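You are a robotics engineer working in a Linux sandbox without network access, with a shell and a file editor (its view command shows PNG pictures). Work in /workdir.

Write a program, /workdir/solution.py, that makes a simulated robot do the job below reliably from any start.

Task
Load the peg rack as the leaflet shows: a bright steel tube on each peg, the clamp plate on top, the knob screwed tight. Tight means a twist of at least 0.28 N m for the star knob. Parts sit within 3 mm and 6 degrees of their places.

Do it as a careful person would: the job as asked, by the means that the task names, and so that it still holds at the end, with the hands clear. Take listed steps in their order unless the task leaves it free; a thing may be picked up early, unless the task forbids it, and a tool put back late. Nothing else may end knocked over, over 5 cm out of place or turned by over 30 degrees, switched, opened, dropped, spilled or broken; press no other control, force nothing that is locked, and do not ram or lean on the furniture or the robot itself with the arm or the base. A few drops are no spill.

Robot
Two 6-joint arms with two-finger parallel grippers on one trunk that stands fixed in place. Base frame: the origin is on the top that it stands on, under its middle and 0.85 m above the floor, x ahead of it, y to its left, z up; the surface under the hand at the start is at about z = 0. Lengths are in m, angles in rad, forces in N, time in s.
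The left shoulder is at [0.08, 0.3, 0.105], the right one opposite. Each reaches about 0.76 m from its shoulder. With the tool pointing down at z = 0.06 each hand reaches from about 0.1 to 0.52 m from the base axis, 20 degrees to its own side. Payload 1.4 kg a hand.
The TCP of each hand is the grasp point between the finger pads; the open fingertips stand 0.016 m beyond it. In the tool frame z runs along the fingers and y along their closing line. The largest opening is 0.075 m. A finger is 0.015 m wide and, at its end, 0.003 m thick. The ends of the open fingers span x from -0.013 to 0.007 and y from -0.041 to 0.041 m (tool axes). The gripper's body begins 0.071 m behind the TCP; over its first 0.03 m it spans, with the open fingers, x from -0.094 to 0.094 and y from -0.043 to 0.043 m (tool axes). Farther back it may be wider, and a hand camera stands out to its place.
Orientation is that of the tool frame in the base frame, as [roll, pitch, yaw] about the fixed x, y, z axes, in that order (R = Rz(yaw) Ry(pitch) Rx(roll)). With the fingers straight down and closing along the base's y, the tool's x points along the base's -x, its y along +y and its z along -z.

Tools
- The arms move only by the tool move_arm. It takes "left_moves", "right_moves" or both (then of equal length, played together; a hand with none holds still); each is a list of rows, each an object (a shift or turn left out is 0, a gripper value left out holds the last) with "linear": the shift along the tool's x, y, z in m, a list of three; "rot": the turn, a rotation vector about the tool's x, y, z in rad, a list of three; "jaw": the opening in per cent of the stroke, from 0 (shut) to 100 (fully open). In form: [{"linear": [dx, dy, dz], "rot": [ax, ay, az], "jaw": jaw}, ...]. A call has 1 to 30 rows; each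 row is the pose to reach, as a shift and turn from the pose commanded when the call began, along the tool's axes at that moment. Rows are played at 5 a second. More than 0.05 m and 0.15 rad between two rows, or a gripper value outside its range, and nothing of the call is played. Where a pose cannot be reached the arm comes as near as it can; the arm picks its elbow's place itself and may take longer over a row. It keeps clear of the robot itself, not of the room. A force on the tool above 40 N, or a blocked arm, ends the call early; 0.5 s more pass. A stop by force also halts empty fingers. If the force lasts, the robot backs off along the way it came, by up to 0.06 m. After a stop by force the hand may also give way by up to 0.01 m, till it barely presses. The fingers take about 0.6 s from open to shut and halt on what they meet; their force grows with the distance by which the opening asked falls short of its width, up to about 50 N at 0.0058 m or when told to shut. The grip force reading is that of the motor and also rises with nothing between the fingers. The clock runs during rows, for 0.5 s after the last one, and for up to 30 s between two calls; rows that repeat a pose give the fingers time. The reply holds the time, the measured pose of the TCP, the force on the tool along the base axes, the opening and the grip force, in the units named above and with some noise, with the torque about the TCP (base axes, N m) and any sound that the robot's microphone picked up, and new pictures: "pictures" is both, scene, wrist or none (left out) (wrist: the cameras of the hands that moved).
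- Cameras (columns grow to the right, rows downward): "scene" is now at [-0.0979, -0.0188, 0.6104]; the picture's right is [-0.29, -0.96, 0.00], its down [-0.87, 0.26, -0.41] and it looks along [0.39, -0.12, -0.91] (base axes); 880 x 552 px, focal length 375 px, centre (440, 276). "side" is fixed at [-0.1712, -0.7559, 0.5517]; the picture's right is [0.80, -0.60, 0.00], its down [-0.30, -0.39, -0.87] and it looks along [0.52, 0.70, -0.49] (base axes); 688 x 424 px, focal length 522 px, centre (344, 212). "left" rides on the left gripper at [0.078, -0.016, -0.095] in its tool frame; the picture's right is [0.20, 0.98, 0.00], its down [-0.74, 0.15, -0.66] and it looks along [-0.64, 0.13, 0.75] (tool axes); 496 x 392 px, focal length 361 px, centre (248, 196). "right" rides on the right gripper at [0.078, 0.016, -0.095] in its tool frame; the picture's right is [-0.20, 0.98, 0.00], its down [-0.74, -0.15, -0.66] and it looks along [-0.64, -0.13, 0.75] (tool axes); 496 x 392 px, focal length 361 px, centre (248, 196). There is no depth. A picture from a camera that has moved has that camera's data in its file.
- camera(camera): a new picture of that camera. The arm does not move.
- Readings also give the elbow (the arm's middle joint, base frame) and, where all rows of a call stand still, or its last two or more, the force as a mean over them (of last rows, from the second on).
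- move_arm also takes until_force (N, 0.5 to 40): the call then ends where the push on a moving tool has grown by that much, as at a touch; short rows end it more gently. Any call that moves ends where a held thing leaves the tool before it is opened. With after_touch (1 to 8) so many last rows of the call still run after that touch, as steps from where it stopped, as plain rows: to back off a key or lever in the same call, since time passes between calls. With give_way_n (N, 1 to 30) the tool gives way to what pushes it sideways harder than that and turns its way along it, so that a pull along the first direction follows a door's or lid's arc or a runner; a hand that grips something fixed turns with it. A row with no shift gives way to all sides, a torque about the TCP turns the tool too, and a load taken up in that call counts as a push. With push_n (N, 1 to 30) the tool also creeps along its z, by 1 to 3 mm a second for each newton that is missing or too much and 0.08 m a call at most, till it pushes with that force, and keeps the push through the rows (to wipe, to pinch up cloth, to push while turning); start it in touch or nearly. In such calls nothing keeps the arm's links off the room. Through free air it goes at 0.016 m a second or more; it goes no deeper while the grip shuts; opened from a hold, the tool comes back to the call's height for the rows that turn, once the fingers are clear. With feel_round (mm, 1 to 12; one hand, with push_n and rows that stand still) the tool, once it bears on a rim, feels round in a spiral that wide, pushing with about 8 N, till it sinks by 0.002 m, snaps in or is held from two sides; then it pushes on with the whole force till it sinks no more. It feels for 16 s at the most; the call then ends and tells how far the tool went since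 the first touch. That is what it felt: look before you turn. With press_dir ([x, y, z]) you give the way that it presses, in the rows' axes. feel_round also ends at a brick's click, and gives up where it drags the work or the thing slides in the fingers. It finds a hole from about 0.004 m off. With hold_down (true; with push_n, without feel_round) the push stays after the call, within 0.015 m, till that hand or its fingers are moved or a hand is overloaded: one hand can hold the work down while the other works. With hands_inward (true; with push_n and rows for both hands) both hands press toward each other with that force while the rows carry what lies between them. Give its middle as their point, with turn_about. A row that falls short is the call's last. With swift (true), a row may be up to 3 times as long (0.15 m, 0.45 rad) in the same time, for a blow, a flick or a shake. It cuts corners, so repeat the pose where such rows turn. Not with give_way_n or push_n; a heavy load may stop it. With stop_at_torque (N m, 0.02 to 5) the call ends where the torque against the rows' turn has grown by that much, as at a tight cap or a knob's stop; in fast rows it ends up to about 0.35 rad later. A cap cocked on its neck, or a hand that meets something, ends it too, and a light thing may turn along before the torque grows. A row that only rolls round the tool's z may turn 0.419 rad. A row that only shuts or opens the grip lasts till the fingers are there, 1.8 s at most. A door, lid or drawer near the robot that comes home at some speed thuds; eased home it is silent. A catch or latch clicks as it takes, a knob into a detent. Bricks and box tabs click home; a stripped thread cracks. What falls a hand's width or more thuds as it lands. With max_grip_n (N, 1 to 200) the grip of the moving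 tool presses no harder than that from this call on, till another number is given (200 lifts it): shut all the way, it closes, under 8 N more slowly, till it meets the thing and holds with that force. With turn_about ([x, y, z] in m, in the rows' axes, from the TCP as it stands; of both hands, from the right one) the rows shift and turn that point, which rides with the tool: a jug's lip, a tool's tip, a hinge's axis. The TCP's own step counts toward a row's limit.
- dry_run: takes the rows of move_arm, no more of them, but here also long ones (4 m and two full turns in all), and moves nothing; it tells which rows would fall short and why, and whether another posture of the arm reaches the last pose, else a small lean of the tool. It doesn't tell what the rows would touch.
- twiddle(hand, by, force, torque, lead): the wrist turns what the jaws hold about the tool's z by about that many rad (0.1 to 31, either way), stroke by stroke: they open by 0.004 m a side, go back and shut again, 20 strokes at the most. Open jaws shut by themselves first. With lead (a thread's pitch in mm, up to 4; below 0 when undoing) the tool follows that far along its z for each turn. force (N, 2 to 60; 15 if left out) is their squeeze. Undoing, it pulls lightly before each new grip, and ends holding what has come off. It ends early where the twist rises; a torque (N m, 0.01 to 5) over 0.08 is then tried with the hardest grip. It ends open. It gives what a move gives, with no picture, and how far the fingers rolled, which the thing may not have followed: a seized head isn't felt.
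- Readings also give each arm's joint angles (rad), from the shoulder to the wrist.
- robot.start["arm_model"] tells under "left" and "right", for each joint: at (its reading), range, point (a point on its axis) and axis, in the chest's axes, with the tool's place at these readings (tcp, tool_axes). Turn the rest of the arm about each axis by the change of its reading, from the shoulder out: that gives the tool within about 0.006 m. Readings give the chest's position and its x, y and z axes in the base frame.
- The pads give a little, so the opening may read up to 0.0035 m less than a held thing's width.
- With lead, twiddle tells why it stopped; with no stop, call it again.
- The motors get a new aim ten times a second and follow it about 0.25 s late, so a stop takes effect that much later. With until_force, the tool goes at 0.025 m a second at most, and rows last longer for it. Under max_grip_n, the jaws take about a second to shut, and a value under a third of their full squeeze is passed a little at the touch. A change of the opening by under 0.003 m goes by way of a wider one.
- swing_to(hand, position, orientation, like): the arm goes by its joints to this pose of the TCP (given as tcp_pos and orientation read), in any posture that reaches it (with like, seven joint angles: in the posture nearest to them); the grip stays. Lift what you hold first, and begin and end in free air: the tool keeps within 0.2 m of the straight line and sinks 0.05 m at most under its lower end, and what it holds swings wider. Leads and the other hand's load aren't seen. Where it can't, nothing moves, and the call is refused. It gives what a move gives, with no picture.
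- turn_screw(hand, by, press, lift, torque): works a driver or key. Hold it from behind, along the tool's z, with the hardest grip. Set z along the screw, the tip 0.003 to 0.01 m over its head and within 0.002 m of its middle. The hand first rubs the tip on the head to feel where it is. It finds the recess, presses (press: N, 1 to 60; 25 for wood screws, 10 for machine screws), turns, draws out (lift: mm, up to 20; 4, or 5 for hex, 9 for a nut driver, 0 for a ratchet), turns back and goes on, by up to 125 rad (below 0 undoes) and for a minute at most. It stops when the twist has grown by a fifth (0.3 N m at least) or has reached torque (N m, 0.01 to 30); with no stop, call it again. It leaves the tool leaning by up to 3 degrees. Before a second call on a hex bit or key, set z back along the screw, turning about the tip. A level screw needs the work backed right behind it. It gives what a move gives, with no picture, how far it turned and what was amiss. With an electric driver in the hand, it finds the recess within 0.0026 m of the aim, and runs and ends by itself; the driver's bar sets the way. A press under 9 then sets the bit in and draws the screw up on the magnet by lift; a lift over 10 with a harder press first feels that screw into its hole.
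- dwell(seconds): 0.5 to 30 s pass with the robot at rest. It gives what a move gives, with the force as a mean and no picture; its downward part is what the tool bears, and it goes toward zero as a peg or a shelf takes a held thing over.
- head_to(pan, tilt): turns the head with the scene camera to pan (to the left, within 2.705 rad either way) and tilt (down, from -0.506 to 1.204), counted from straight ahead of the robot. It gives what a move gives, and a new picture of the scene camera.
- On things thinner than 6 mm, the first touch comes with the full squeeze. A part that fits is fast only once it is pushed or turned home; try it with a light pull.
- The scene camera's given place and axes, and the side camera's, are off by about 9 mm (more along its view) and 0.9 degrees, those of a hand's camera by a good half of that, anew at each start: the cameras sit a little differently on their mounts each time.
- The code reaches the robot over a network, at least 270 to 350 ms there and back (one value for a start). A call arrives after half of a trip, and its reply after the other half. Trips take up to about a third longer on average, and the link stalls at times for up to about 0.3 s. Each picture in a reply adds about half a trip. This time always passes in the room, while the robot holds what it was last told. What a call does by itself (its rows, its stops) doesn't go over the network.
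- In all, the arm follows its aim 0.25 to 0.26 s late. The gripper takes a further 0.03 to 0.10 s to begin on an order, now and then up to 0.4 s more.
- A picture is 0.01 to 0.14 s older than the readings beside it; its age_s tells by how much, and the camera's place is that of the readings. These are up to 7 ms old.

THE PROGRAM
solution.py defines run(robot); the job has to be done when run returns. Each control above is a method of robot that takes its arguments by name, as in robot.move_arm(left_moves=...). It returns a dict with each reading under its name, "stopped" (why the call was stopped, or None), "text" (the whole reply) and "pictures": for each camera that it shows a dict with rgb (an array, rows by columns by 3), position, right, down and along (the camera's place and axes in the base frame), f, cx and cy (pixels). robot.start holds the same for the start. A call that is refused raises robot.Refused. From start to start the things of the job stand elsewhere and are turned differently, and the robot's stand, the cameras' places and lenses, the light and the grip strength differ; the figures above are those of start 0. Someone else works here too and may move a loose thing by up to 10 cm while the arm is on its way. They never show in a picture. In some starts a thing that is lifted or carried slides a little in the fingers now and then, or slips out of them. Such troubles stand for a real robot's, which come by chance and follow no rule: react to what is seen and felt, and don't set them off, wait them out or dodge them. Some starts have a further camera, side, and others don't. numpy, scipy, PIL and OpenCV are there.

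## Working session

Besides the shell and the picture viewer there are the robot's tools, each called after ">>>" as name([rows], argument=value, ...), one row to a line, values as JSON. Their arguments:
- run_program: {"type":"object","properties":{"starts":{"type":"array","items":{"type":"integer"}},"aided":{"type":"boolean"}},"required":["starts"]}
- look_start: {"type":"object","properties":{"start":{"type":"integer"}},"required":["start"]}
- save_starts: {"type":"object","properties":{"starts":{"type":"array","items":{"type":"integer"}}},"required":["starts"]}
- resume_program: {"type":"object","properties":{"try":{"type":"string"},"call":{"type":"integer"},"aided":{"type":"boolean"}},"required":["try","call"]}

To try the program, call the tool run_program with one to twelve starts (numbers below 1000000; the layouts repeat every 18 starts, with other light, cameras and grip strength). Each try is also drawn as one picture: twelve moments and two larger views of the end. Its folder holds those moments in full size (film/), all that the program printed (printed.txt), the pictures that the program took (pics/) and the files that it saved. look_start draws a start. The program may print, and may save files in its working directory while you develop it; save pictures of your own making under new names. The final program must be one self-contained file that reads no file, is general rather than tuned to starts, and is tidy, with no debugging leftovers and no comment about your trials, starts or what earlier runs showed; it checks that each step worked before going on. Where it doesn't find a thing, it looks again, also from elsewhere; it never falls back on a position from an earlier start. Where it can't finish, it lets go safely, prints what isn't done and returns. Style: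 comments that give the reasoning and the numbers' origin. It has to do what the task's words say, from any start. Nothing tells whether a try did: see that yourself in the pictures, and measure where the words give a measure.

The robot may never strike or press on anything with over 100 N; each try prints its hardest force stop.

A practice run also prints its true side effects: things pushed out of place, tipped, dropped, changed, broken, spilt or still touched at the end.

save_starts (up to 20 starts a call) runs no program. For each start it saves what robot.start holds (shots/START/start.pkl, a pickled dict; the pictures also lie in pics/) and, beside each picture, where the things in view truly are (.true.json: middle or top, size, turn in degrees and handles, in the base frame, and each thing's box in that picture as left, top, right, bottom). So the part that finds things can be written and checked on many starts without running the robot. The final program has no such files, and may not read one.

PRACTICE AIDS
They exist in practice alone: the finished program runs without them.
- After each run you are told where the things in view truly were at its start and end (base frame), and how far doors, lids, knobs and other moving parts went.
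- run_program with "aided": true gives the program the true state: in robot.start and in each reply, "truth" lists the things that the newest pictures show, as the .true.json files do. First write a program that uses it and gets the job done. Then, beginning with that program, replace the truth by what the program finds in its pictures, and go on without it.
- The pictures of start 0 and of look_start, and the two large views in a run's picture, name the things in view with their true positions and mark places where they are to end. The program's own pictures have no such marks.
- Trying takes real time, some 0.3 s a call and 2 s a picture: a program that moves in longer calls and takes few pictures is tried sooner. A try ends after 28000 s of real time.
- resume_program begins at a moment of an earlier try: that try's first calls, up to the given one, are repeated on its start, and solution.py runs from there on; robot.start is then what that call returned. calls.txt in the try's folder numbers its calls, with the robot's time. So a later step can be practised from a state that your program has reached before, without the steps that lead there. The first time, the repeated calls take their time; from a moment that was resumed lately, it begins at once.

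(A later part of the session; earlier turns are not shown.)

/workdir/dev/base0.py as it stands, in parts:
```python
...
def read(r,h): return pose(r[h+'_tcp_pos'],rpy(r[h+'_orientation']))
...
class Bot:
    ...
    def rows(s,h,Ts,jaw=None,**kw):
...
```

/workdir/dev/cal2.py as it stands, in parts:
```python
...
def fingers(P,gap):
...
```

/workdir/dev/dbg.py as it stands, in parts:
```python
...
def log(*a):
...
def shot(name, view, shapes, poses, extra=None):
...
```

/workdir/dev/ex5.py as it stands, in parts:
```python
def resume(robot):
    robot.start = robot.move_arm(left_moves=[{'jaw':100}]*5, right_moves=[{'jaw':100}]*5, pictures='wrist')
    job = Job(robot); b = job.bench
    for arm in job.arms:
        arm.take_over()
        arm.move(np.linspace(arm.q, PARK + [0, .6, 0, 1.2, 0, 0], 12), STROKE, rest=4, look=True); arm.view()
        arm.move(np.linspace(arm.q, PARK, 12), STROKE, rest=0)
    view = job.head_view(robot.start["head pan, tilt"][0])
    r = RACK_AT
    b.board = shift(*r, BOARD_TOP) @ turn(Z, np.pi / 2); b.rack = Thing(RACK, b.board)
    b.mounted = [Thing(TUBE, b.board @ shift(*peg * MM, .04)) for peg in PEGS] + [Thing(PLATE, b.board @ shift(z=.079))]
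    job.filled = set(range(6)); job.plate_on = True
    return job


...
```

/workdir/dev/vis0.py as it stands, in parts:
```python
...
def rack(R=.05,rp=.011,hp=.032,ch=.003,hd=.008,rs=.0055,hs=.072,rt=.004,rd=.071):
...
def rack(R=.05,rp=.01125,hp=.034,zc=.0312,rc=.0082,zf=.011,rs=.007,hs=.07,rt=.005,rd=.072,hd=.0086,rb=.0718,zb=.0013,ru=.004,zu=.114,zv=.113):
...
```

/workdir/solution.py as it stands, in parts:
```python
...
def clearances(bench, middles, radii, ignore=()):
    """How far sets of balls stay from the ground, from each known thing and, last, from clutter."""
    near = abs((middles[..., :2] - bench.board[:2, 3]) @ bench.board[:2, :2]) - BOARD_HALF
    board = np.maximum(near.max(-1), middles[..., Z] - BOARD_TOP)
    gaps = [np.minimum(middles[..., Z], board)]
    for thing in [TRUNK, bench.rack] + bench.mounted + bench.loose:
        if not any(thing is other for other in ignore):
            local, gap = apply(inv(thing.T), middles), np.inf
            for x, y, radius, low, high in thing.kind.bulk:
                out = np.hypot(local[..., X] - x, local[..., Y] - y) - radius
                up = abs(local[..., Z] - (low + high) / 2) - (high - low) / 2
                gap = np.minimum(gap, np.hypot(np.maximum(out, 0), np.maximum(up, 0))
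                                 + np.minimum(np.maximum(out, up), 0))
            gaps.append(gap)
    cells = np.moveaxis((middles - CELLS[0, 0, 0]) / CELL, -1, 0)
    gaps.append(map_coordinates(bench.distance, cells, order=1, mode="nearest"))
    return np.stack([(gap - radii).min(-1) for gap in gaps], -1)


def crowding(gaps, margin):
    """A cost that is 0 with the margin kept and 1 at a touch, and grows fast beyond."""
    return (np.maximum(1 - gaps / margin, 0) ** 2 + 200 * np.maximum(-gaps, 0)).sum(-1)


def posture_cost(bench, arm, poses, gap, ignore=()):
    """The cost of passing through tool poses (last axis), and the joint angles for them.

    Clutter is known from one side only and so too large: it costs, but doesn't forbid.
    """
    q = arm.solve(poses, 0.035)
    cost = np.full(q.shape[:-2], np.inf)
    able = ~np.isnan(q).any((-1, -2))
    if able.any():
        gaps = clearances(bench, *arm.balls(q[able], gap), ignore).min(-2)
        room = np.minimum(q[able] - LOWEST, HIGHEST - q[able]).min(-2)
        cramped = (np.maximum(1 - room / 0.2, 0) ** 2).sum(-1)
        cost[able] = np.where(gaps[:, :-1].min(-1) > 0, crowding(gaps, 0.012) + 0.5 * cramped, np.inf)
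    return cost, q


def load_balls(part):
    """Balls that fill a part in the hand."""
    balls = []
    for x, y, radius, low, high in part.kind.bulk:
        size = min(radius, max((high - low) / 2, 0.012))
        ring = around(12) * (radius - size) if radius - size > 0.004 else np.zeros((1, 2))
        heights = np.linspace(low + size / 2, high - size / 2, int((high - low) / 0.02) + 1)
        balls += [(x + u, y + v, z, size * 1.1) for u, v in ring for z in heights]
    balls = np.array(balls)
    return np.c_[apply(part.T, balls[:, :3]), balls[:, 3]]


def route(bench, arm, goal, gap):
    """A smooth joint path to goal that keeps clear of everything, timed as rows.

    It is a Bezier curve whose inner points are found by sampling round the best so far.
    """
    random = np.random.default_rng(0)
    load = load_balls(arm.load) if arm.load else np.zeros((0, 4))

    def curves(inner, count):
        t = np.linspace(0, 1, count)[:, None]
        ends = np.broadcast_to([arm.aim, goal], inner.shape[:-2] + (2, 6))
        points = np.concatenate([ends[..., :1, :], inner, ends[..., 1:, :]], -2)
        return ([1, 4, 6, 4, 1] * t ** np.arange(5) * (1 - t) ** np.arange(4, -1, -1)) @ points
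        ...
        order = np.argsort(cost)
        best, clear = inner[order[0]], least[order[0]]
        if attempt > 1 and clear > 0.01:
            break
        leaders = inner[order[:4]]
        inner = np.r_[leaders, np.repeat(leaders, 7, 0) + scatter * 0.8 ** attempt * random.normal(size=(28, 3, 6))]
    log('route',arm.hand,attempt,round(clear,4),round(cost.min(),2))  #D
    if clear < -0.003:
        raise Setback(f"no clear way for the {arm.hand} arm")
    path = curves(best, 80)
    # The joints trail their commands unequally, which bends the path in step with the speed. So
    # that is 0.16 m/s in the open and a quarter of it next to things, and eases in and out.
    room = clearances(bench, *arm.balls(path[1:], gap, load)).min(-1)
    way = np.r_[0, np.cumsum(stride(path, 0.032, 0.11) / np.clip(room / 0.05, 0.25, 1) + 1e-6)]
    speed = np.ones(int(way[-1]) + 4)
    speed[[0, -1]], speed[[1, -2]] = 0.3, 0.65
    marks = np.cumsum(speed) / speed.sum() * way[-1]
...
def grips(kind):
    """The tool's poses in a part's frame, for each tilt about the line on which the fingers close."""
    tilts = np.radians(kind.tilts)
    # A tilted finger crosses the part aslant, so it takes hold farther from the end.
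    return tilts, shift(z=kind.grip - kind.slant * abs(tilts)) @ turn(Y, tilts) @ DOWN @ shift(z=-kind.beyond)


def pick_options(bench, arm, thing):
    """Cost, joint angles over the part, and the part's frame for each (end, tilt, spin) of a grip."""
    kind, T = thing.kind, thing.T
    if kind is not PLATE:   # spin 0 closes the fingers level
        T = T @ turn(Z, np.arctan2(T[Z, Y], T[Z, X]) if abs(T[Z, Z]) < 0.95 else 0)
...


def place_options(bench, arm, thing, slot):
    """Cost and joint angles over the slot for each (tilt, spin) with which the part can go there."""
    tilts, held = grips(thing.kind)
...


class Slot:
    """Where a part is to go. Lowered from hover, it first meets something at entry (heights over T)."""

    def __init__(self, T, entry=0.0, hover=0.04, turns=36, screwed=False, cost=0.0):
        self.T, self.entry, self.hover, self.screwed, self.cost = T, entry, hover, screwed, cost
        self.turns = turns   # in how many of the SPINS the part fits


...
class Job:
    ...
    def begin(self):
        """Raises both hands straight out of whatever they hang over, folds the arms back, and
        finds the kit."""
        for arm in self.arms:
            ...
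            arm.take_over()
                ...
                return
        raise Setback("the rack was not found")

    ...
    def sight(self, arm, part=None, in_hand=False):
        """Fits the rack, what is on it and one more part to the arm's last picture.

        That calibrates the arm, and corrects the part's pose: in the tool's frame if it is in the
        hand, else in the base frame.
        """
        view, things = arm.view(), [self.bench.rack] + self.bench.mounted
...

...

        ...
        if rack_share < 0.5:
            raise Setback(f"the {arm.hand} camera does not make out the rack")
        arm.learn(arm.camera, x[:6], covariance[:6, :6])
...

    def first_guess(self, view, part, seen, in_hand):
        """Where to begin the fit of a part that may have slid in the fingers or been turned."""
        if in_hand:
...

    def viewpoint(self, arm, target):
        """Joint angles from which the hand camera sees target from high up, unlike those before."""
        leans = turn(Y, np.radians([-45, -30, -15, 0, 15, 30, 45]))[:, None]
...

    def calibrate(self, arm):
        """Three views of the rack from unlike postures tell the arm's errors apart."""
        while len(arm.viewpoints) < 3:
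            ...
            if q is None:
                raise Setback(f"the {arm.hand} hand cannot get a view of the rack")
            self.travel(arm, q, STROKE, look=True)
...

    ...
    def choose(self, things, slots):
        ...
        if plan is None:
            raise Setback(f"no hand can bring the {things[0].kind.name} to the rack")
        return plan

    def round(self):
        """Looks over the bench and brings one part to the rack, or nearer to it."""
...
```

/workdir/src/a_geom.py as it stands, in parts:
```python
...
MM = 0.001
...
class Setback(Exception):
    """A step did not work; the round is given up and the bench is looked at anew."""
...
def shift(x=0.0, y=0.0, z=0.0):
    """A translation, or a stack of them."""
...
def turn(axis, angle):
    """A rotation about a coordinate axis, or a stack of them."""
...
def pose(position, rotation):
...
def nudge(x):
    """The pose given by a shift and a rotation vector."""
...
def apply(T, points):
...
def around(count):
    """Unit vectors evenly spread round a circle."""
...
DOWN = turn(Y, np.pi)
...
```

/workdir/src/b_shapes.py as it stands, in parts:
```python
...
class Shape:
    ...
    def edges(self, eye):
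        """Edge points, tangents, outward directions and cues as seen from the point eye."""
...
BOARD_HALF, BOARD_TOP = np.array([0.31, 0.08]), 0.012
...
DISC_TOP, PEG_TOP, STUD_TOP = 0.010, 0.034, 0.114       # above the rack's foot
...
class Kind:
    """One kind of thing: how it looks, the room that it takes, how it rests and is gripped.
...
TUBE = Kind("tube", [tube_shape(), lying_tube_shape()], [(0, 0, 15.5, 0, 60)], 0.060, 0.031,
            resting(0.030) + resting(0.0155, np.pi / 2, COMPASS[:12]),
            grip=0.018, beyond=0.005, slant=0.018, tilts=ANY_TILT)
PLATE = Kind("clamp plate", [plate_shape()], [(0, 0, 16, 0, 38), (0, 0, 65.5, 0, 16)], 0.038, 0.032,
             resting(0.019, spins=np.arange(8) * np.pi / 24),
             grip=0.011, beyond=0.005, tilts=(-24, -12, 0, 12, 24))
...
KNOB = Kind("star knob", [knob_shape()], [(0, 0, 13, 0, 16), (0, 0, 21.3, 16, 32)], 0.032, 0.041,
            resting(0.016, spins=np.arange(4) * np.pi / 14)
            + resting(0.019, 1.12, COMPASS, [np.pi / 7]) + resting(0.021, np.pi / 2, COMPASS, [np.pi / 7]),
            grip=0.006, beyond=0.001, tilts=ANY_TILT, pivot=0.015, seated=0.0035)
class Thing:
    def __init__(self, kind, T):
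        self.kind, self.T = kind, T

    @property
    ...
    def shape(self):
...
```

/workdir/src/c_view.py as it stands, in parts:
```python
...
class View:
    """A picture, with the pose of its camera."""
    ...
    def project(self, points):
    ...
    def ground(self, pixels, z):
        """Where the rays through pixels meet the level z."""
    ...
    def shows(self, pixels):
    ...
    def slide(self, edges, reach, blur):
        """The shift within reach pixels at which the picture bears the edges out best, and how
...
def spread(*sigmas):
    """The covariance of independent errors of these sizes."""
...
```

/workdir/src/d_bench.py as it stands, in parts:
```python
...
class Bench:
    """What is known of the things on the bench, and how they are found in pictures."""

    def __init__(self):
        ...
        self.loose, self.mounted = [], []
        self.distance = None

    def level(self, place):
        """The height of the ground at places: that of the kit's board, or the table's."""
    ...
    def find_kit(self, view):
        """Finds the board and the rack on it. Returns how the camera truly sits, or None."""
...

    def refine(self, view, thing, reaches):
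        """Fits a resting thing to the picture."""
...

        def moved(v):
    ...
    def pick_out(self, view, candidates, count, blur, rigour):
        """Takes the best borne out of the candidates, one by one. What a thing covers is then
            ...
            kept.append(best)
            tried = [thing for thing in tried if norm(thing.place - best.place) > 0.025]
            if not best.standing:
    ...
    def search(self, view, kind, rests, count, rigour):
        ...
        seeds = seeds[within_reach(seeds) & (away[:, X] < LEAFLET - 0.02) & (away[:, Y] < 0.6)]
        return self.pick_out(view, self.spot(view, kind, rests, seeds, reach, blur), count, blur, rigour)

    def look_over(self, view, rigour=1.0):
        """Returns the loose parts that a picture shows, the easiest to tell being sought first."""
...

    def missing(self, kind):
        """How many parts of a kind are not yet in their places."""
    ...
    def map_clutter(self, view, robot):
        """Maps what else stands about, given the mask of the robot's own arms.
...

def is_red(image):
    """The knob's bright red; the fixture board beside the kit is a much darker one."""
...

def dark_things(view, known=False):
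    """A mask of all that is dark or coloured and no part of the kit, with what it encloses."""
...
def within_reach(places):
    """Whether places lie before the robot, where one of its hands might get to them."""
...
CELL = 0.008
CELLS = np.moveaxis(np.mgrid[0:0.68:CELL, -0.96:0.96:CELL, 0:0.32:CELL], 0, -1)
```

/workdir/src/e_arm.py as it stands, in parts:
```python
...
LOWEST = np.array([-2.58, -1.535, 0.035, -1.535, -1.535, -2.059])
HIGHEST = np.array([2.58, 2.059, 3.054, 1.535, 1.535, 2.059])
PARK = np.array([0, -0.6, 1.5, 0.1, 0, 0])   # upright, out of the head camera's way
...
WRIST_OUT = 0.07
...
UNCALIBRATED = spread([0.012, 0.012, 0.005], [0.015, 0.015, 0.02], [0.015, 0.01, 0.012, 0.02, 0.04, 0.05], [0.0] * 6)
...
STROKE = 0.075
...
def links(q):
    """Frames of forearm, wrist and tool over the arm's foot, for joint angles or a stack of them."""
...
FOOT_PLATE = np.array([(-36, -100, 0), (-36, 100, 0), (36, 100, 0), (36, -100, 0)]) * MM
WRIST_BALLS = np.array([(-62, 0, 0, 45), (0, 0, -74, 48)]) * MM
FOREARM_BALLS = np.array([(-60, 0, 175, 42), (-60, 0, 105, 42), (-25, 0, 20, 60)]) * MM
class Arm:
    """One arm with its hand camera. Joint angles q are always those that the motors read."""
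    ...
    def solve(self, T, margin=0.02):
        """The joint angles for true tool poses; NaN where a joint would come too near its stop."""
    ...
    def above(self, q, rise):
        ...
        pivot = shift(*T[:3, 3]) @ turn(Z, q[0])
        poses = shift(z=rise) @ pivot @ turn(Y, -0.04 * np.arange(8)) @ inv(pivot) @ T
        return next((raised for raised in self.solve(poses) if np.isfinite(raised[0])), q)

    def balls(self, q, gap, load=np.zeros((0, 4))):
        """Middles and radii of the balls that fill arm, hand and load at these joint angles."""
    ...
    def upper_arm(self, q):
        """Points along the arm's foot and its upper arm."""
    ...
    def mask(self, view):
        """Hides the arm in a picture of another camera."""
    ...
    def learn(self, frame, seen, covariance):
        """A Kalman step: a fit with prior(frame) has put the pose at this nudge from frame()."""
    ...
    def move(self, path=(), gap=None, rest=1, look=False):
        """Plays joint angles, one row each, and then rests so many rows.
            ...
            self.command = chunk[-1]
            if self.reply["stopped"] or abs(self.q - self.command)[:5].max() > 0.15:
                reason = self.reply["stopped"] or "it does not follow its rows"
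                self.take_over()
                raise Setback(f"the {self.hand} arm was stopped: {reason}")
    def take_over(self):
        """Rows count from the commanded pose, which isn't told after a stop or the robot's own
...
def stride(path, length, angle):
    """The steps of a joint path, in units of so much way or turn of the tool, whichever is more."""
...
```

```bash
cd /workdir; grep -c "out of reach" runs/019*/log.txt runs/020*/log.txt | tr '\n' ' '; python3 - <<'E'
p='src/b_shapes.py'; s=open(p).read()
s=s.replace('''    def __init__(self, kind, T):
        self.kind, self.T = kind, T
''','''    """A thing at the pose T. It is sure once a hand has seen it from close by, or put it there."""

    def __init__(self, kind, T, sure=False):
        self.kind, self.T, self.sure = kind, T, sure
''')
open(p,'w').write(s)

p='src/d_bench.py'; s=open(p).read()
s=s.replace('''        self.distance = None
''','''        self.blanks = []       # what a hand came for and did not find
        self.distance = None   # from each of the CELLS to the nearest clutter
''')
s=s.replace('''    def refine(self''','''    def follow_rack(self, view):
        """Notices if the rack, which stands loose, has been moved with all that is on it."""
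        things, back, place = [self.rack] + self.mounted, inv(view.pose), self.rack.place.copy()
        shapes = [thing.shape for thing in things]

        def motion(x):
            return shift(*x[:2]) @ shift(*place) @ turn(Z, x[2]) @ shift(*-place)

        def poses(x):
            return [back @ motion(x) @ thing.T for thing in things]

        # 70 pixels are over 0.1 m, and the pegs repeat every sixth of a turn.
        (slid, _), angle = max(((view.slide(view.edges(shapes, poses([0, 0, angle])), 70, 1), angle)
                                for angle in np.radians([0, -10, 10, -20, 20, 30])), key=lambda entry: entry[0][1])
        start = (view.ground(view.project(place[None])[0] + slid, place[Z]) - place)[:2]
        x, _, borne, seen = view.fit(shapes, poses, spread(0.1, 0.1, 0.5), [*start, angle])
        log('rack',(x*1000).round(1),round(borne.sum()/seen.sum(),2))  #D
        if borne.sum() > 0.45 * seen.sum() and (norm(x[:2]) > 0.008 or abs(x[2]) > 0.1):
            for thing in things:
                thing.T = motion(x) @ thing.T

    def refine(self''')
s=s.replace('''        return self.pick_out(view, self.spot(view, kind, rests, seeds, reach, blur), count, blur, rigour)
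''','''        candidates = [thing for thing in self.spot(view, kind, rests, seeds, reach, blur) if not among(thing, self.blanks)]
        return self.pick_out(view, candidates, count, blur, rigour)
''')
s=s.replace('''    def missing(self, kind):''','''    def update(self, found):
        """Takes new findings in. What is sure stays as it is, until a hand fails to find it."""
        self.loose = [thing for thing in self.loose if thing.sure and self.missing(thing.kind)]
        self.loose += [thing for thing in found if not among(thing, self.loose)]

    def missing(self, kind):''')
s=s.replace('''def is_red(image):''','''def among(thing, others):
    """Whether the thing is one of the others, seen again; two parts cannot be so near."""
    return any(other.kind is thing.kind and norm(other.place - thing.place) < 0.025 for other in others)


def is_red(image):''')
s=s.replace("tried = [thing for thing in tried if norm(thing.place - best.place) > 0.025]","tried = [thing for thing in tried if not among(thing, kept)]")
s=s.replace('''def dark_things(view, known=False):''','''def dark_things(view, known):''')
open(p,'w').write(s)

p='src/e_arm.py'; s=open(p).read()
s=s.replace('''            if self.reply["stopped"] or abs(self.q - self.command)[:5].max() > 0.15:
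                reason = self.reply["stopped"] or "it does not follow its rows"
''','''            astray = "out of reach" in self.reply["text"] or abs(self.q - self.command)[:5].max() > 0.15
            if self.reply["stopped"] or astray:
                reason = self.reply["stopped"] or "it does not follow its rows"
''')
s=s.replace('''        return next((raised for raised in self.solve(poses) if np.isfinite(raised[0])), q)
''','''        return next((raised for raised in self.solve(poses) if np.isfinite(raised[0])), q)
''').replace("turn(Y, -0.04 * np.arange(8))","turn(Y, -0.04 * np.arange(12))")
s=s.replace("def balls(self, q, gap, load=np.zeros((0, 4))):","def balls(self, q, gap, load=NO_BALLS):").replace("WRIST_BALLS =","NO_BALLS = np.zeros((0, 4))\nWRIST_BALLS =",1)
open(p,'w').write(s)
E
cat > src/f_plan.py <<'E'
# ----------------------------------------------------------------------------------- planning

# The robot's own mast and the feet of its arms.
TRUNK = Thing(Kind("trunk", None, [(0, 0, 58, 0, 45), (0, 0, 25, 0, 700),
                                   (60, 300, 62, 0, 150), (60, -300, 62, 0, 150)]), np.eye(4))
# The robot refuses poses in which a hand comes about this near the axis of the arm's foot and of
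# its upper arm (see Arm.upper_arm), as dry runs tell.
GUARD = np.array([0.075] * 2 + [0.06] * 6)
SPINS = np.arange(36) * np.pi / 18
APPROACH, CLOSE = 0.05, 0.033   # the hand looks at a part from this far back along its fingers
LIFT = 0.04


def clearances(bench, middles, radii, also=None):
    """How far sets of balls stay from the ground, from each known thing and, last, from clutter."""
    near = abs((middles[..., :2] - bench.board[:2, 3]) @ bench.board[:2, :2]) - BOARD_HALF
    board = np.maximum(near.max(-1), middles[..., Z] - BOARD_TOP)
    gaps, things = [np.minimum(middles[..., Z], board)], [TRUNK, bench.rack] + bench.mounted + bench.loose
    for thing in things + [also] if also and also not in things else things:
        local, gap = apply(inv(thing.T), middles), np.inf
        for x, y, radius, low, high in thing.kind.bulk:
            out = np.hypot(local[..., X] - x, local[..., Y] - y) - radius
            up = abs(local[..., Z] - (low + high) / 2) - (high - low) / 2
            gap = np.minimum(gap, np.hypot(np.maximum(out, 0), np.maximum(up, 0))
                             + np.minimum(np.maximum(out, up), 0))
        gaps.append(gap)
    cells = np.moveaxis((middles - CELLS[0, 0, 0]) / CELL, -1, 0)
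    gaps.append(map_coordinates(bench.distance, cells, order=1, mode="nearest"))
    return np.stack([(gap - radii).min(-1) for gap in gaps], -1)


def crowding(gaps, margin):
    """A cost that is 0 with the margin kept and 1 at a touch, and grows fast beyond."""
    return (np.maximum(1 - gaps / margin, 0) ** 2 + 200 * np.maximum(-gaps, 0)).sum(-1)


def folding(arm, q, middles, radii):
    """A cost for the hand's nearness to its own arm. That limit is vague, so the cost rises gently."""
    hand = slice(len(FOREARM_BALLS) + len(WRIST_BALLS), None)
    gaps = norm(middles[..., hand, None, :] - arm.upper_arm(q)[..., None, :, :], axis=-1)
    return np.maximum(1 - (gaps - radii[hand, None] - GUARD).min((-1, -2)) / 0.03, 0) ** 2


def posture_cost(bench, arm, poses, gap, also=None):
    """The cost of passing through tool poses (last axis), and the joint angles for them.

    Clutter is known from one side only and so too large: it costs, but doesn't forbid. What has
    failed costs too, so that it is tried again only when there is nothing else.
    """
    q = arm.solve(poses, 0.035)
    cost = np.full(q.shape[:-2], np.inf)
    able = ~np.isnan(q).any((-1, -2))
    if able.any():
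        balls = arm.balls(q[able], gap)
        gaps = clearances(bench, *balls, also).min(-2)
        room = np.minimum(q[able] - LOWEST, HIGHEST - q[able]).min(-2)
        cramped = (np.maximum(1 - room / 0.2, 0) ** 2).sum(-1) / 2 + folding(arm, q[able], *balls).max(-1)
        failed = sum(2 * np.exp(-2 * norm(q[able] - failure, axis=-1).min(-1)) for failure in arm.failures)
        cost[able] = np.where(gaps[:, :-1].min(-1) > 0, crowding(gaps, 0.012) + cramped + failed, np.inf)
    return cost, q


def load_balls(part):
    """Balls that fill a part in the hand."""
    balls = []
    for x, y, radius, low, high in part.kind.bulk:
        size = min(radius, max((high - low) / 2, 0.012))
        ring = around(12) * (radius - size) if radius - size > 0.004 else np.zeros((1, 2))
        heights = np.linspace(low + size / 2, high - size / 2, int((high - low) / 0.02) + 1)
        balls += [(x + u, y + v, z, size * 1.1) for u, v in ring for z in heights]
    balls = np.array(balls)
    return np.c_[apply(part.T, balls[:, :3]), balls[:, 3]]


def route(bench, arm, goal, gap):
    """A smooth joint path to goal that keeps clear of everything, timed as rows.

    It is a Bezier curve whose inner points are found by sampling round the best so far.
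    """
    random = np.random.default_rng(len(arm.failures))
    load = load_balls(arm.load) if arm.load else NO_BALLS

    def curves(inner, count):
        t = np.linspace(0, 1, count)[:, None]
        ends = np.broadcast_to([arm.aim, goal], inner.shape[:-2] + (2, 6))
        points = np.concatenate([ends[..., :1, :], inner, ends[..., 1:, :]], -2)
        return ([1, 4, 6, 4, 1] * t ** np.arange(5) * (1 - t) ** np.arange(4, -1, -1)) @ points

    def costs(inner):
        q = curves(inner, 28)
        middles, radii = arm.balls(q, gap, load)
        out = links(q * [0, 1, 1, 1, 0, 0])[1][..., X, 3:] - WRIST_OUT + 0.025
        gaps = np.concatenate([out, clearances(bench, middles, radii)], -1)
        # Next to the ends the hand is among things by design; from there it must win room.
        way = norm(np.diff(middles[:, :, [5, 3, 0]], axis=1), axis=-1).max(-1)
        margin = 0.025 if len(arm.viewpoints) > 1 else 0.045
        crowd = crowding(gaps, margin) + folding(arm, q, middles, radii)
        least = gaps[:, 1:-1, :-1] - np.minimum(gaps[:, :1, :-1], 0)   # no tighter than it stands now
        return (way * (1 + 8 * (crowd[:, 1:] + crowd[:, :-1]))).sum(1), least.min((1, 2))

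    straight = np.linspace(arm.aim, goal, 5)[1:4]
    inner = straight - np.linspace(0, 1.5, 7)[:, None, None] * [0, 0.35, 0, 0.2, 0, 0]   # ever higher arcs
    scatter = np.array([0.15, 0.15, 0.15, 0.2, 0.1, 0.15])
    for attempt in range(8):
        cost, least = costs(np.clip(inner, LOWEST + 0.03, HIGHEST - 0.03, out=inner))
        order = np.argsort(cost)
        best, clear = inner[order[0]], least[order[0]]
        if attempt > 1 and clear > 0.01:
            break
        leaders = inner[order[:4]]
        inner = np.r_[leaders, np.repeat(leaders, 7, 0) + scatter * 0.8 ** attempt * random.normal(size=(28, 3, 6))]
    log('route',arm.hand,attempt,round(clear,4),round(cost.min(),2))  #D
    if clear < -0.003:
        raise Setback(f"no clear way for the {arm.hand} arm")
    path = curves(best, 80)
    # The joints trail their commands unequally, which bends the path in step with the speed. So
    # that is 0.16 m/s in the open and a quarter of it next to things, and eases in and out.
    room = clearances(bench, *arm.balls(path[1:], gap, load)).min(-1)
    way = np.r_[0, np.cumsum(stride(path, 0.032, 0.11) / np.clip(room / 0.05, 0.25, 1) + 1e-6)]
    speed = np.ones(int(way[-1]) + 4)
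    speed[[0, -1]], speed[[1, -2]] = 0.3, 0.65
    marks = np.cumsum(speed) / speed.sum() * way[-1]
    return np.stack([np.interp(marks, way, joint) for joint in path.T], -1)


def viewpoint(bench, arm, target):
    """Joint angles from which the hand camera sees target from high up, unlike those before."""
    leans = turn(X, np.radians([-25, 0, 25]))[:, None] @ turn(Y, np.radians(np.arange(-45, 46, 15)))
    # The target is to lie in the upper half of the picture, clear of the fingers.
    distances = np.array([0.22, 0.26, 0.32, 0.4])
    aims = apply(arm.mount(), distances[:, None] * [0, -0.2, 1])
    poses = shift(*target) @ turn(Z, SPINS[:, None, None]) @ leans.reshape(-1, 1, 4, 4) @ DOWN @ shift(*-aims.T)
    steep = ((poses @ arm.mount())[..., Z, 3] - target[Z]) / distances
    poses[(poses[..., Z, 3] < 0.15) | (steep < 0.5)] = np.nan
    cost, q = posture_cost(bench, arm, poses[..., None, :, :], STROKE)
    q = q[..., 0, :]
    # An arm that is not yet calibrated may be 2 cm off, so it keeps well over the stud.
    cost += 0.2 * abs(q[..., 4:]).sum(-1) + 5 * distances + 1 - steep + 40 * np.maximum(0.185 - poses[..., Z, 3], 0)
    for earlier in arm.viewpoints:
        cost += 2 * np.exp(-norm(q - earlier, axis=-1))
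    if not np.isfinite(cost).any():
        return None
    return q.reshape(-1, 6)[np.nanargmin(cost)]


def grips(kind):
    """The tool's poses in a part's frame, for each tilt about the line on which the fingers close."""
    along = kind.grip - kind.slant * (1 - np.cos(kind.tilts))
    return shift(z=along) @ turn(Y, kind.tilts) @ DOWN @ shift(z=-kind.beyond)


def overhand(tools):
    """A cost for how far tools lean. The fingers are to come from above and close about level."""
    cost = 0.4 * (1 + tools[..., Z, Z]) + 3 * tools[..., Z, Y] ** 2
    return np.where((tools[..., Z, Z] < -0.5) & (abs(tools[..., Z, Y]) < 0.3), cost, np.inf)


def pick_options(bench, arm, thing):
    """Cost, joint angles over the part, and the part's frame for each (end, tilt, spin) of a grip."""
    kind, T = thing.kind, thing.T
    if not thing.standing:   # spin 0 closes the fingers level
        T = T @ turn(Z, np.arctan2(T[Z, Y], T[Z, X]))
    lying_tube = kind is TUBE and not thing.standing
    frames = np.array([T, T @ DOWN] if lying_tube else [T])[:, None, None] @ turn(Z, SPINS)
    tools = frames @ grips(kind)[:, None]
    poses = np.stack([tools, tools @ shift(z=-APPROACH / 2), shift(z=LIFT) @ tools, tools @ shift(z=-APPROACH)], -3)
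    poses[np.isinf(overhand(tools))] = np.nan
    cost, q = posture_cost(bench, arm, poses, kind.width + 0.012, thing)
    # From low down a part is measured less well, and a lying tube is hardly told from its shadow.
    glancing = np.maximum((tools @ arm.mount())[..., Z, Z] + 0.5, 0)
    return cost + overhand(tools) + (12 if lying_tube else 2) * glancing, q[..., -1, :], frames[:, 0]


class Slot:
    """Where a part is to go. Lowered from hover, it first meets something at entry (heights over T).

    It fits in so many of the SPINS, and may be brought in a grip of up to this tilt. cost is that
    of the further way from a spare place.
    """

    def __init__(self, kind, T, entry=0.0, hover=0.04, spins=len(SPINS), tilt=np.pi, cost=0.0):
        self.kind, self.T, self.entry, self.hover = kind, T, entry, hover
        self.spins, self.tilt, self.cost = spins, tilt, cost
        self.on_rack, self.known = entry > 0, {}

    def options(self, bench, arm):
        """Cost and joint angles over the slot for each (tilt, spin) with which the part can go there."""
        if arm not in self.known:
            tilts = self.kind.tilts[:, None]
            tools = self.T @ turn(Z, SPINS) @ grips(self.kind)[:, None]
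            # The knob's first stroke is to engage its thread, so there has to be room to turn.
            poses = [tools @ turn(Z, angle) for angle in (0.6, 1.2) if self.on_rack and self.kind is KNOB]
            poses = np.stack(poses + [shift(z=height) @ tools for height in (0, self.hover / 2, self.hover)], -3)
            poses[np.isinf(overhand(tools)) | (abs(tilts) > self.tilt)] = np.nan
            cost, q = posture_cost(bench, arm, poses, self.kind.width + 0.008)
            # Tilted toward its camera's side, the hand sees the rack from low down, and so less of it.
            self.known[arm] = cost + overhand(tools) + self.on_rack * np.maximum(-tilts - 0.3, 0), q[..., -1, :]
        return self.known[arm]


class Plan:
    """The cheapest way for an arm to take a thing to a slot, if need be near given joint angles."""

    def __init__(self, arm, thing, slot, picks, places, near):
        (pick_cost, pick_q, frames), (place_cost, place_q) = picks, places
        if near is not None:
            pick_cost = pick_cost + 1.5 * abs(pick_q - near).sum(-1)
        end, tilt, spin = np.nonzero(np.isfinite(pick_cost))
        fits = (spin[:, None] - np.arange(len(SPINS))) % (len(SPINS) // slot.spins) == 0
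        travel = abs(pick_q[end, tilt, spin, None] - place_q[tilt]).sum(-1)
        cost = pick_cost[end, tilt, spin, None] + place_cost[tilt] + 0.03 * travel + slot.cost
        cost[~fits | np.isnan(cost)] = np.inf
        best, last = np.unravel_index(cost.argmin(), cost.shape)
        end, tilt, spin = end[best], tilt[best], spin[best]
        self.arm, self.thing, self.slot, self.cost = arm, thing, slot, cost.min()
        self.frame, self.grip = frames[end, spin], grips(thing.kind)[tilt]
        self.over_part, self.over_slot = pick_q[end, tilt, spin], place_q[tilt, last]
        self.info = (round(float(self.cost),2),round(float(pick_cost[end,tilt,spin]),2),round(float(place_cost[tilt,last]),2),round(np.degrees(thing.kind.tilts[tilt])))  #D


def cheapest(plans):
    return min((plan for plan in plans if plan and np.isfinite(plan.cost)), key=lambda plan: plan.cost, default=None)


def best_plan(bench, arms, things, slots, near=None):
    plans = []
    for arm, thing in product(arms, things):
        picks = pick_options(bench, arm, thing)
        if np.isfinite(picks[0]).any():
            plans += [Plan(arm, thing, slot, picks, slot.options(bench, arm), near) for slot in slots]
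    return cheapest(plans)


def spare_slots(bench, arms, kind, rests, count, goals):
    """Free places on the ground near the rack, from which a part can go on to one of the goals."""
    spots = bench.rack.place + np.mgrid[-0.12:0.121:0.02, -0.3:0.301:0.02, 0:1].reshape(3, -1).T
    radius = kind.bulk[:, 2].max() if len(rests) == 1 else kind.height / 2 + 0.005
    levels = bench.level(spots[:, None, :2] + around(8) * (radius + 0.008))
    spots[:, Z] = levels[:, 0]
    room = clearances(bench, spots[:, None] + [0, 0, 0.02], np.array([radius]))[:, 1:].min(1)
    cost = np.where((np.ptp(levels, axis=1) == 0) & (room > 0.012),
                    20 * np.maximum(0.05 - room, 0) + norm(spots - bench.rack.place, axis=1), np.inf)
    slots = []
    for _ in range(count):
        spot = spots[cost.argmin()]
        for rest in rests if np.isfinite(cost.min()) else ():
            onward = best_plan(bench, arms, [Thing(kind, shift(*spot) @ rest)], goals)
            if onward:   # the extra pick costs as much as a touch would
                slots.append(Slot(kind, onward.thing.T, cost=onward.cost + cost.min() + 1))
        cost[norm(spots - spot, axis=1) < 0.055] = np.inf
    return slots


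def relay(bench, arms, thing, goals):
    """A plan that stands the thing on a spare place, on its way to one of the goals. If it lies
    too awkwardly for that, it is first laid down elsewhere."""
    kind = thing.kind
    bench.loose.remove(thing)
    upright = spare_slots(bench, arms, kind, kind.rests[:1], 10, goals)
    plan = best_plan(bench, arms, [thing], upright)
    if not thing.standing and (plan is None or plan.cost > 5):
        lying = [rest for rest in kind.rests if rest[Z, Z] < 0.9][::2]
        plan = cheapest([plan, best_plan(bench, arms, [thing], spare_slots(bench, arms, kind, lying, 6, upright))])
    bench.loose.append(thing)
    return plan


def choose(bench, arms, things, slots):
    """The plan for this round: straight to the rack, or by way of a spare place if that is easier."""
    plan = best_plan(bench, arms, things, slots)
    if plan is None or plan.cost > 3:
        plan = cheapest([plan] + [relay(bench, arms, thing, slots) for thing in things])
    if plan is None:
        raise Setback(f"no hand can bring the {things[0].kind.name} to the rack")
    return plan


E
cat > src/g_job.py <<'E'
# ------------------------------------------------------------------------------------ the job

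PLATE_FOOT = DISC_TOP + TUBE.height - 0.010   # the plugs under its pads reach 10 mm into the tubes
KNOB_FOOT = PLATE_FOOT + PLATE.height
LEAD_IN = 0.007   # the knob slides this far over the stud before its thread begins
PITCH = 0.0015
# Twists in N m, over what the wrist reads while the knob runs free. Once the knob is down they
# grow by TWIST_RATE for each radian. The task asks for 0.28, and from 0.7 on the loose rack turns.
TWIST_ENOUGH, TWIST_AIM, TWIST_RATE = 0.40, 0.52, 1.6
PATIENCE = 8   # setbacks after which the job is given up


class Job:
    def __init__(self, robot):
        self.robot, self.bench = robot, Bench()
        self.arms = [Arm(robot, "left"), Arm(robot, "right")]
        self.head_mount, self.rigour = np.eye(4), 1.0
        self.twists, self.tight = [], False

    # Looking over the bench

    def travel(self, arm, goal, gap=None, look=False):
        arm.offset, arm.refuge = np.zeros(6), None
        path = route(self.bench, arm, goal, max(gap or 0, arm.gap))
        arm.move(path, gap, rest=2 if look else 0, look=look)

    def park(self, *arms):
        for arm in arms:
            if abs(arm.q - PARK).max() > 0.1:
                self.travel(arm, PARK)

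    def make_way(self, arm):
        self.park(*(other for other in self.arms if other is not arm))

    def begin(self):
        """Raises both hands straight out of whatever they hang over, folds the arms back, and
        finds the kit."""
        for arm in self.arms:
            raised = arm.q - [0, 0.35, 0, 0.2, 0, 0]
            arm.move(np.r_[np.linspace(arm.q, raised, 7), np.linspace(raised, PARK, 16)], STROKE, rest=0)
            arm.take_over()
        pan = self.robot.start["head pan, tilt"][0]
        for turned in (0, -0.4, 0.4, -0.8, 0.8):
            mount = self.bench.find_kit(self.head_view(pan + turned))
            if mount is not None:
                self.head_mount = mount
                return
        raise Setback("the rack was not found")

    def head_view(self, pan):
        view = View(self.robot.head_to(pan=float(pan), tilt=1.05)["pictures"]["scene"])
        view.pose = view.pose @ self.head_mount
        for arm in self.arms:
            arm.mask(view)
        return view

    def survey(self):
        """Looks where the loose parts and everything else stand now. Returns the picture."""
        bench = self.bench
        self.park(*self.arms)
        view = self.head_view(np.arctan2(bench.rack.place[Y], bench.rack.place[X] + 0.15))
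        robot = ~view.free
        bench.follow_rack(view)
        bench.update(bench.look_over(view, self.rigour))
        log('survey',[(t.kind.name[:2]+'L'*(not t.standing)+'!'*t.sure,t.place.round(3),round(getattr(t,'score',1),2)) for t in bench.loose])  #D
        shot('survey',view,[t.shape for t in bench.loose],[inv(view.pose)@t.T for t in bench.loose])  #D
        bench.map_clutter(view, robot)
        return view

    def scan(self, kind, overview):
        """Searches with the hand cameras for a part that the head does not see, beginning where
        the head's view is blocked."""
        bench = self.bench
        places = np.mgrid[0.1:0.47:0.04, -0.46:0.47:0.04, 0:1].reshape(3, -1).T + [0, bench.rack.place[Y], 0.02]
        places = places[within_reach(places) & (clearances(bench, places[:, None], np.zeros(1)).min(1) > 0)]
        places = places[np.argsort(overview.shows(overview.project(places)), kind="stable")]
        while len(places) and not any(thing.kind is kind for thing in bench.loose):
            arm = min(self.arms, key=lambda arm: norm(arm.foot[:3, 3] - places[0]))
            q, places = viewpoint(bench, arm, places[0]), places[1:]
            if q is not None:
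                self.calibrate(arm)
                self.travel(arm, q, STROKE, look=True)
                view = arm.view()
                near = norm(places - view.pose[:3, 3], axis=1) < 0.4
                places = places[~(near & view.shows(view.project(places)))]
                found = [thing for thing in bench.look_over(view, self.rigour) if thing.kind is kind]
                log('scan',arm.hand,len(places),[(t.place.round(3),round(t.score,2)) for t in found])  #D
                shot('scan',view,[t.shape for t in found],[inv(view.pose)@t.T for t in found])  #D
                bench.loose += [Thing(kind, thing.T, sure=True) for thing in found]

    # Looking at the rack with a hand camera

    def sight(self, arm, part=None, in_hand=False):
        """Fits the rack, what is on it and one more part to the arm's last picture.

        That calibrates the arm, and corrects the part's pose: in the tool's frame if it is in the
        hand, else in the base frame. Returns whether the part is seen.
        """
        view, things = arm.view(), [thing for thing in [self.bench.rack] + self.bench.mounted if thing is not part]
        shapes = [thing.kind.shapes[0] for thing in things + [part] if thing]
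        prior = np.eye(12)
        if in_hand:   # it can slide and pivot between the flat fingers, but hardly move across them
            prior[6:, 6:] = spread(0.004, 0.001, 0.004, 0.01, part.kind.pivot, 0.2)
        else:         # on the rack it can only sit too high, or turned
            prior[6:, 6:] = spread(0.0005, 0.0005, 0.004, 0.01, 0.01, 0.3)

        def poses(x):
            back = inv(view.pose @ nudge(x))
            fixed = [back @ thing.T for thing in things]
            return fixed + [(inv(arm.mount()) if in_hand else back) @ part.moved(x[6:])] if part else fixed

        def fit(search):
            start = np.zeros(12)
            if search:
                slid, _ = view.slide(view.edges(shapes[:len(things)], poses(start)), 75, 3)
                start[3:5] = slid[1] / view.focal, -slid[0] / view.focal
            if part:
                start[6:] = self.first_guess(view, part, poses(start)[-1], in_hand)
            prior[:6, :6] = arm.prior(arm.camera)
            x, covariance, borne, seen = view.fit(shapes, poses, prior, start, (8, 6, 4, 3, 2, 1.5, 1, 1))
            log('sight',arm.hand,'x',(x*1000).round(1),'n',borne.astype(int),(borne/np.maximum(seen,1)).round(2))  #D
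            shot('sight',view,shapes,poses(x),(arm.mount(),arm.gap,arm.q,things,part and part.kind.name,part and part.T,in_hand))  #D
            rack_share = borne[:len(things)].sum() / max(seen[:len(things)].sum(), 60)
            return x, covariance, rack_share, borne[-1] / max(seen[-1], 10)

        x, covariance, rack_share, part_share = fit(search=len(arm.viewpoints) < 3)
        if rack_share < 0.55:   # the rack may have been pushed
            arm.doubt = arm.doubt + UNCALIBRATED / 4
            x, covariance, rack_share, part_share = fit(search=True)
        if rack_share < 0.5:
            return False
        arm.learn(arm.camera, x[:6], covariance[:6, :6])
        if part and part_share > 0.45:
            part.T = part.moved(x[6:])
        return not part or part_share > 0.45

    def first_guess(self, view, part, seen, in_hand):
        """Where to begin the fit of a part that may have slid in the fingers or been turned."""
        if in_hand:
            slides = np.arange(-12, 13, 3) * MM
            guesses = [(x, 0, z, 0, pivot, 0)
                       for x, z, pivot in product(slides, slides, np.arange(-3, 4) * part.kind.pivot * 1.5)]
        else:
            spins = np.arange(-7, 7) * np.pi / 49 if part.kind is KNOB else [0]
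            guesses = [(0, 0, z, 0, 0, spin) for z, spin in product(np.arange(-4, 11, 2) * MM, spins)]
        parent, shapes = seen @ inv(part.T), part.kind.shapes[:1]
        scores = [view.slide(view.edges(shapes, [parent @ part.moved(np.array(x))]), 2, 2)[1]
                  - 3 * norm(x[:3]) - 0.2 * abs(x[4]) for x in guesses]
        return guesses[np.argmax(scores)]

    def view_rack(self, arm, part=None):
        """Looks at the rack from a new side. Returns whether it is seen, with the part on it."""
        q = viewpoint(self.bench, arm, self.bench.rack.place + [0, 0, 0.06 if self.bench.mounted else 0.03])
        if q is None:
            raise Setback(f"the {arm.hand} hand cannot get a view of the rack")
        self.travel(arm, q, STROKE, look=True)
        if self.sight(arm, part):
            arm.viewpoints.append(q)
            return True
        arm.failures.append(q)
        return False

    def calibrate(self, arm):
        """Three views of the rack from unlike postures tell the arm's errors apart."""
        self.make_way(arm)
        while len(arm.viewpoints) < 3:
            if not self.view_rack(arm):
                raise Setback(f"the {arm.hand} camera does not make out the rack")

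    def confirm(self, arm, part):
        """Checks, if need be from other sides, that a part is on the rack. Returns how far over
        its expected place it sits."""
        seen = Thing(part.kind, part.T)
        self.bench.mounted.remove(part)
        found = self.sight(arm, seen)
        self.bench.mounted.append(part)
        for _ in range(2):
            found = found or self.view_rack(arm, part)
        if not found:
            self.bench.mounted.remove(part)
            raise Setback(f"the {part.kind.name} is not seen on the rack")
        log('seated',((seen.T-part.T)[:3,3]*1000).round(1))  #D
        return seen.place[Z] - part.place[Z]

E
```

```text
runs/019_start12/log.txt:0 runs/019_start5/log.txt:0 runs/019_start6/log.txt:0 runs/020_start0/log.txt:0 runs/020_start1/log.txt:0 runs/020_start12/log.txt:0 runs/020_start2/log.txt:0 runs/020_start3/log.txt:5 runs/020_start6/log.txt:0 
```

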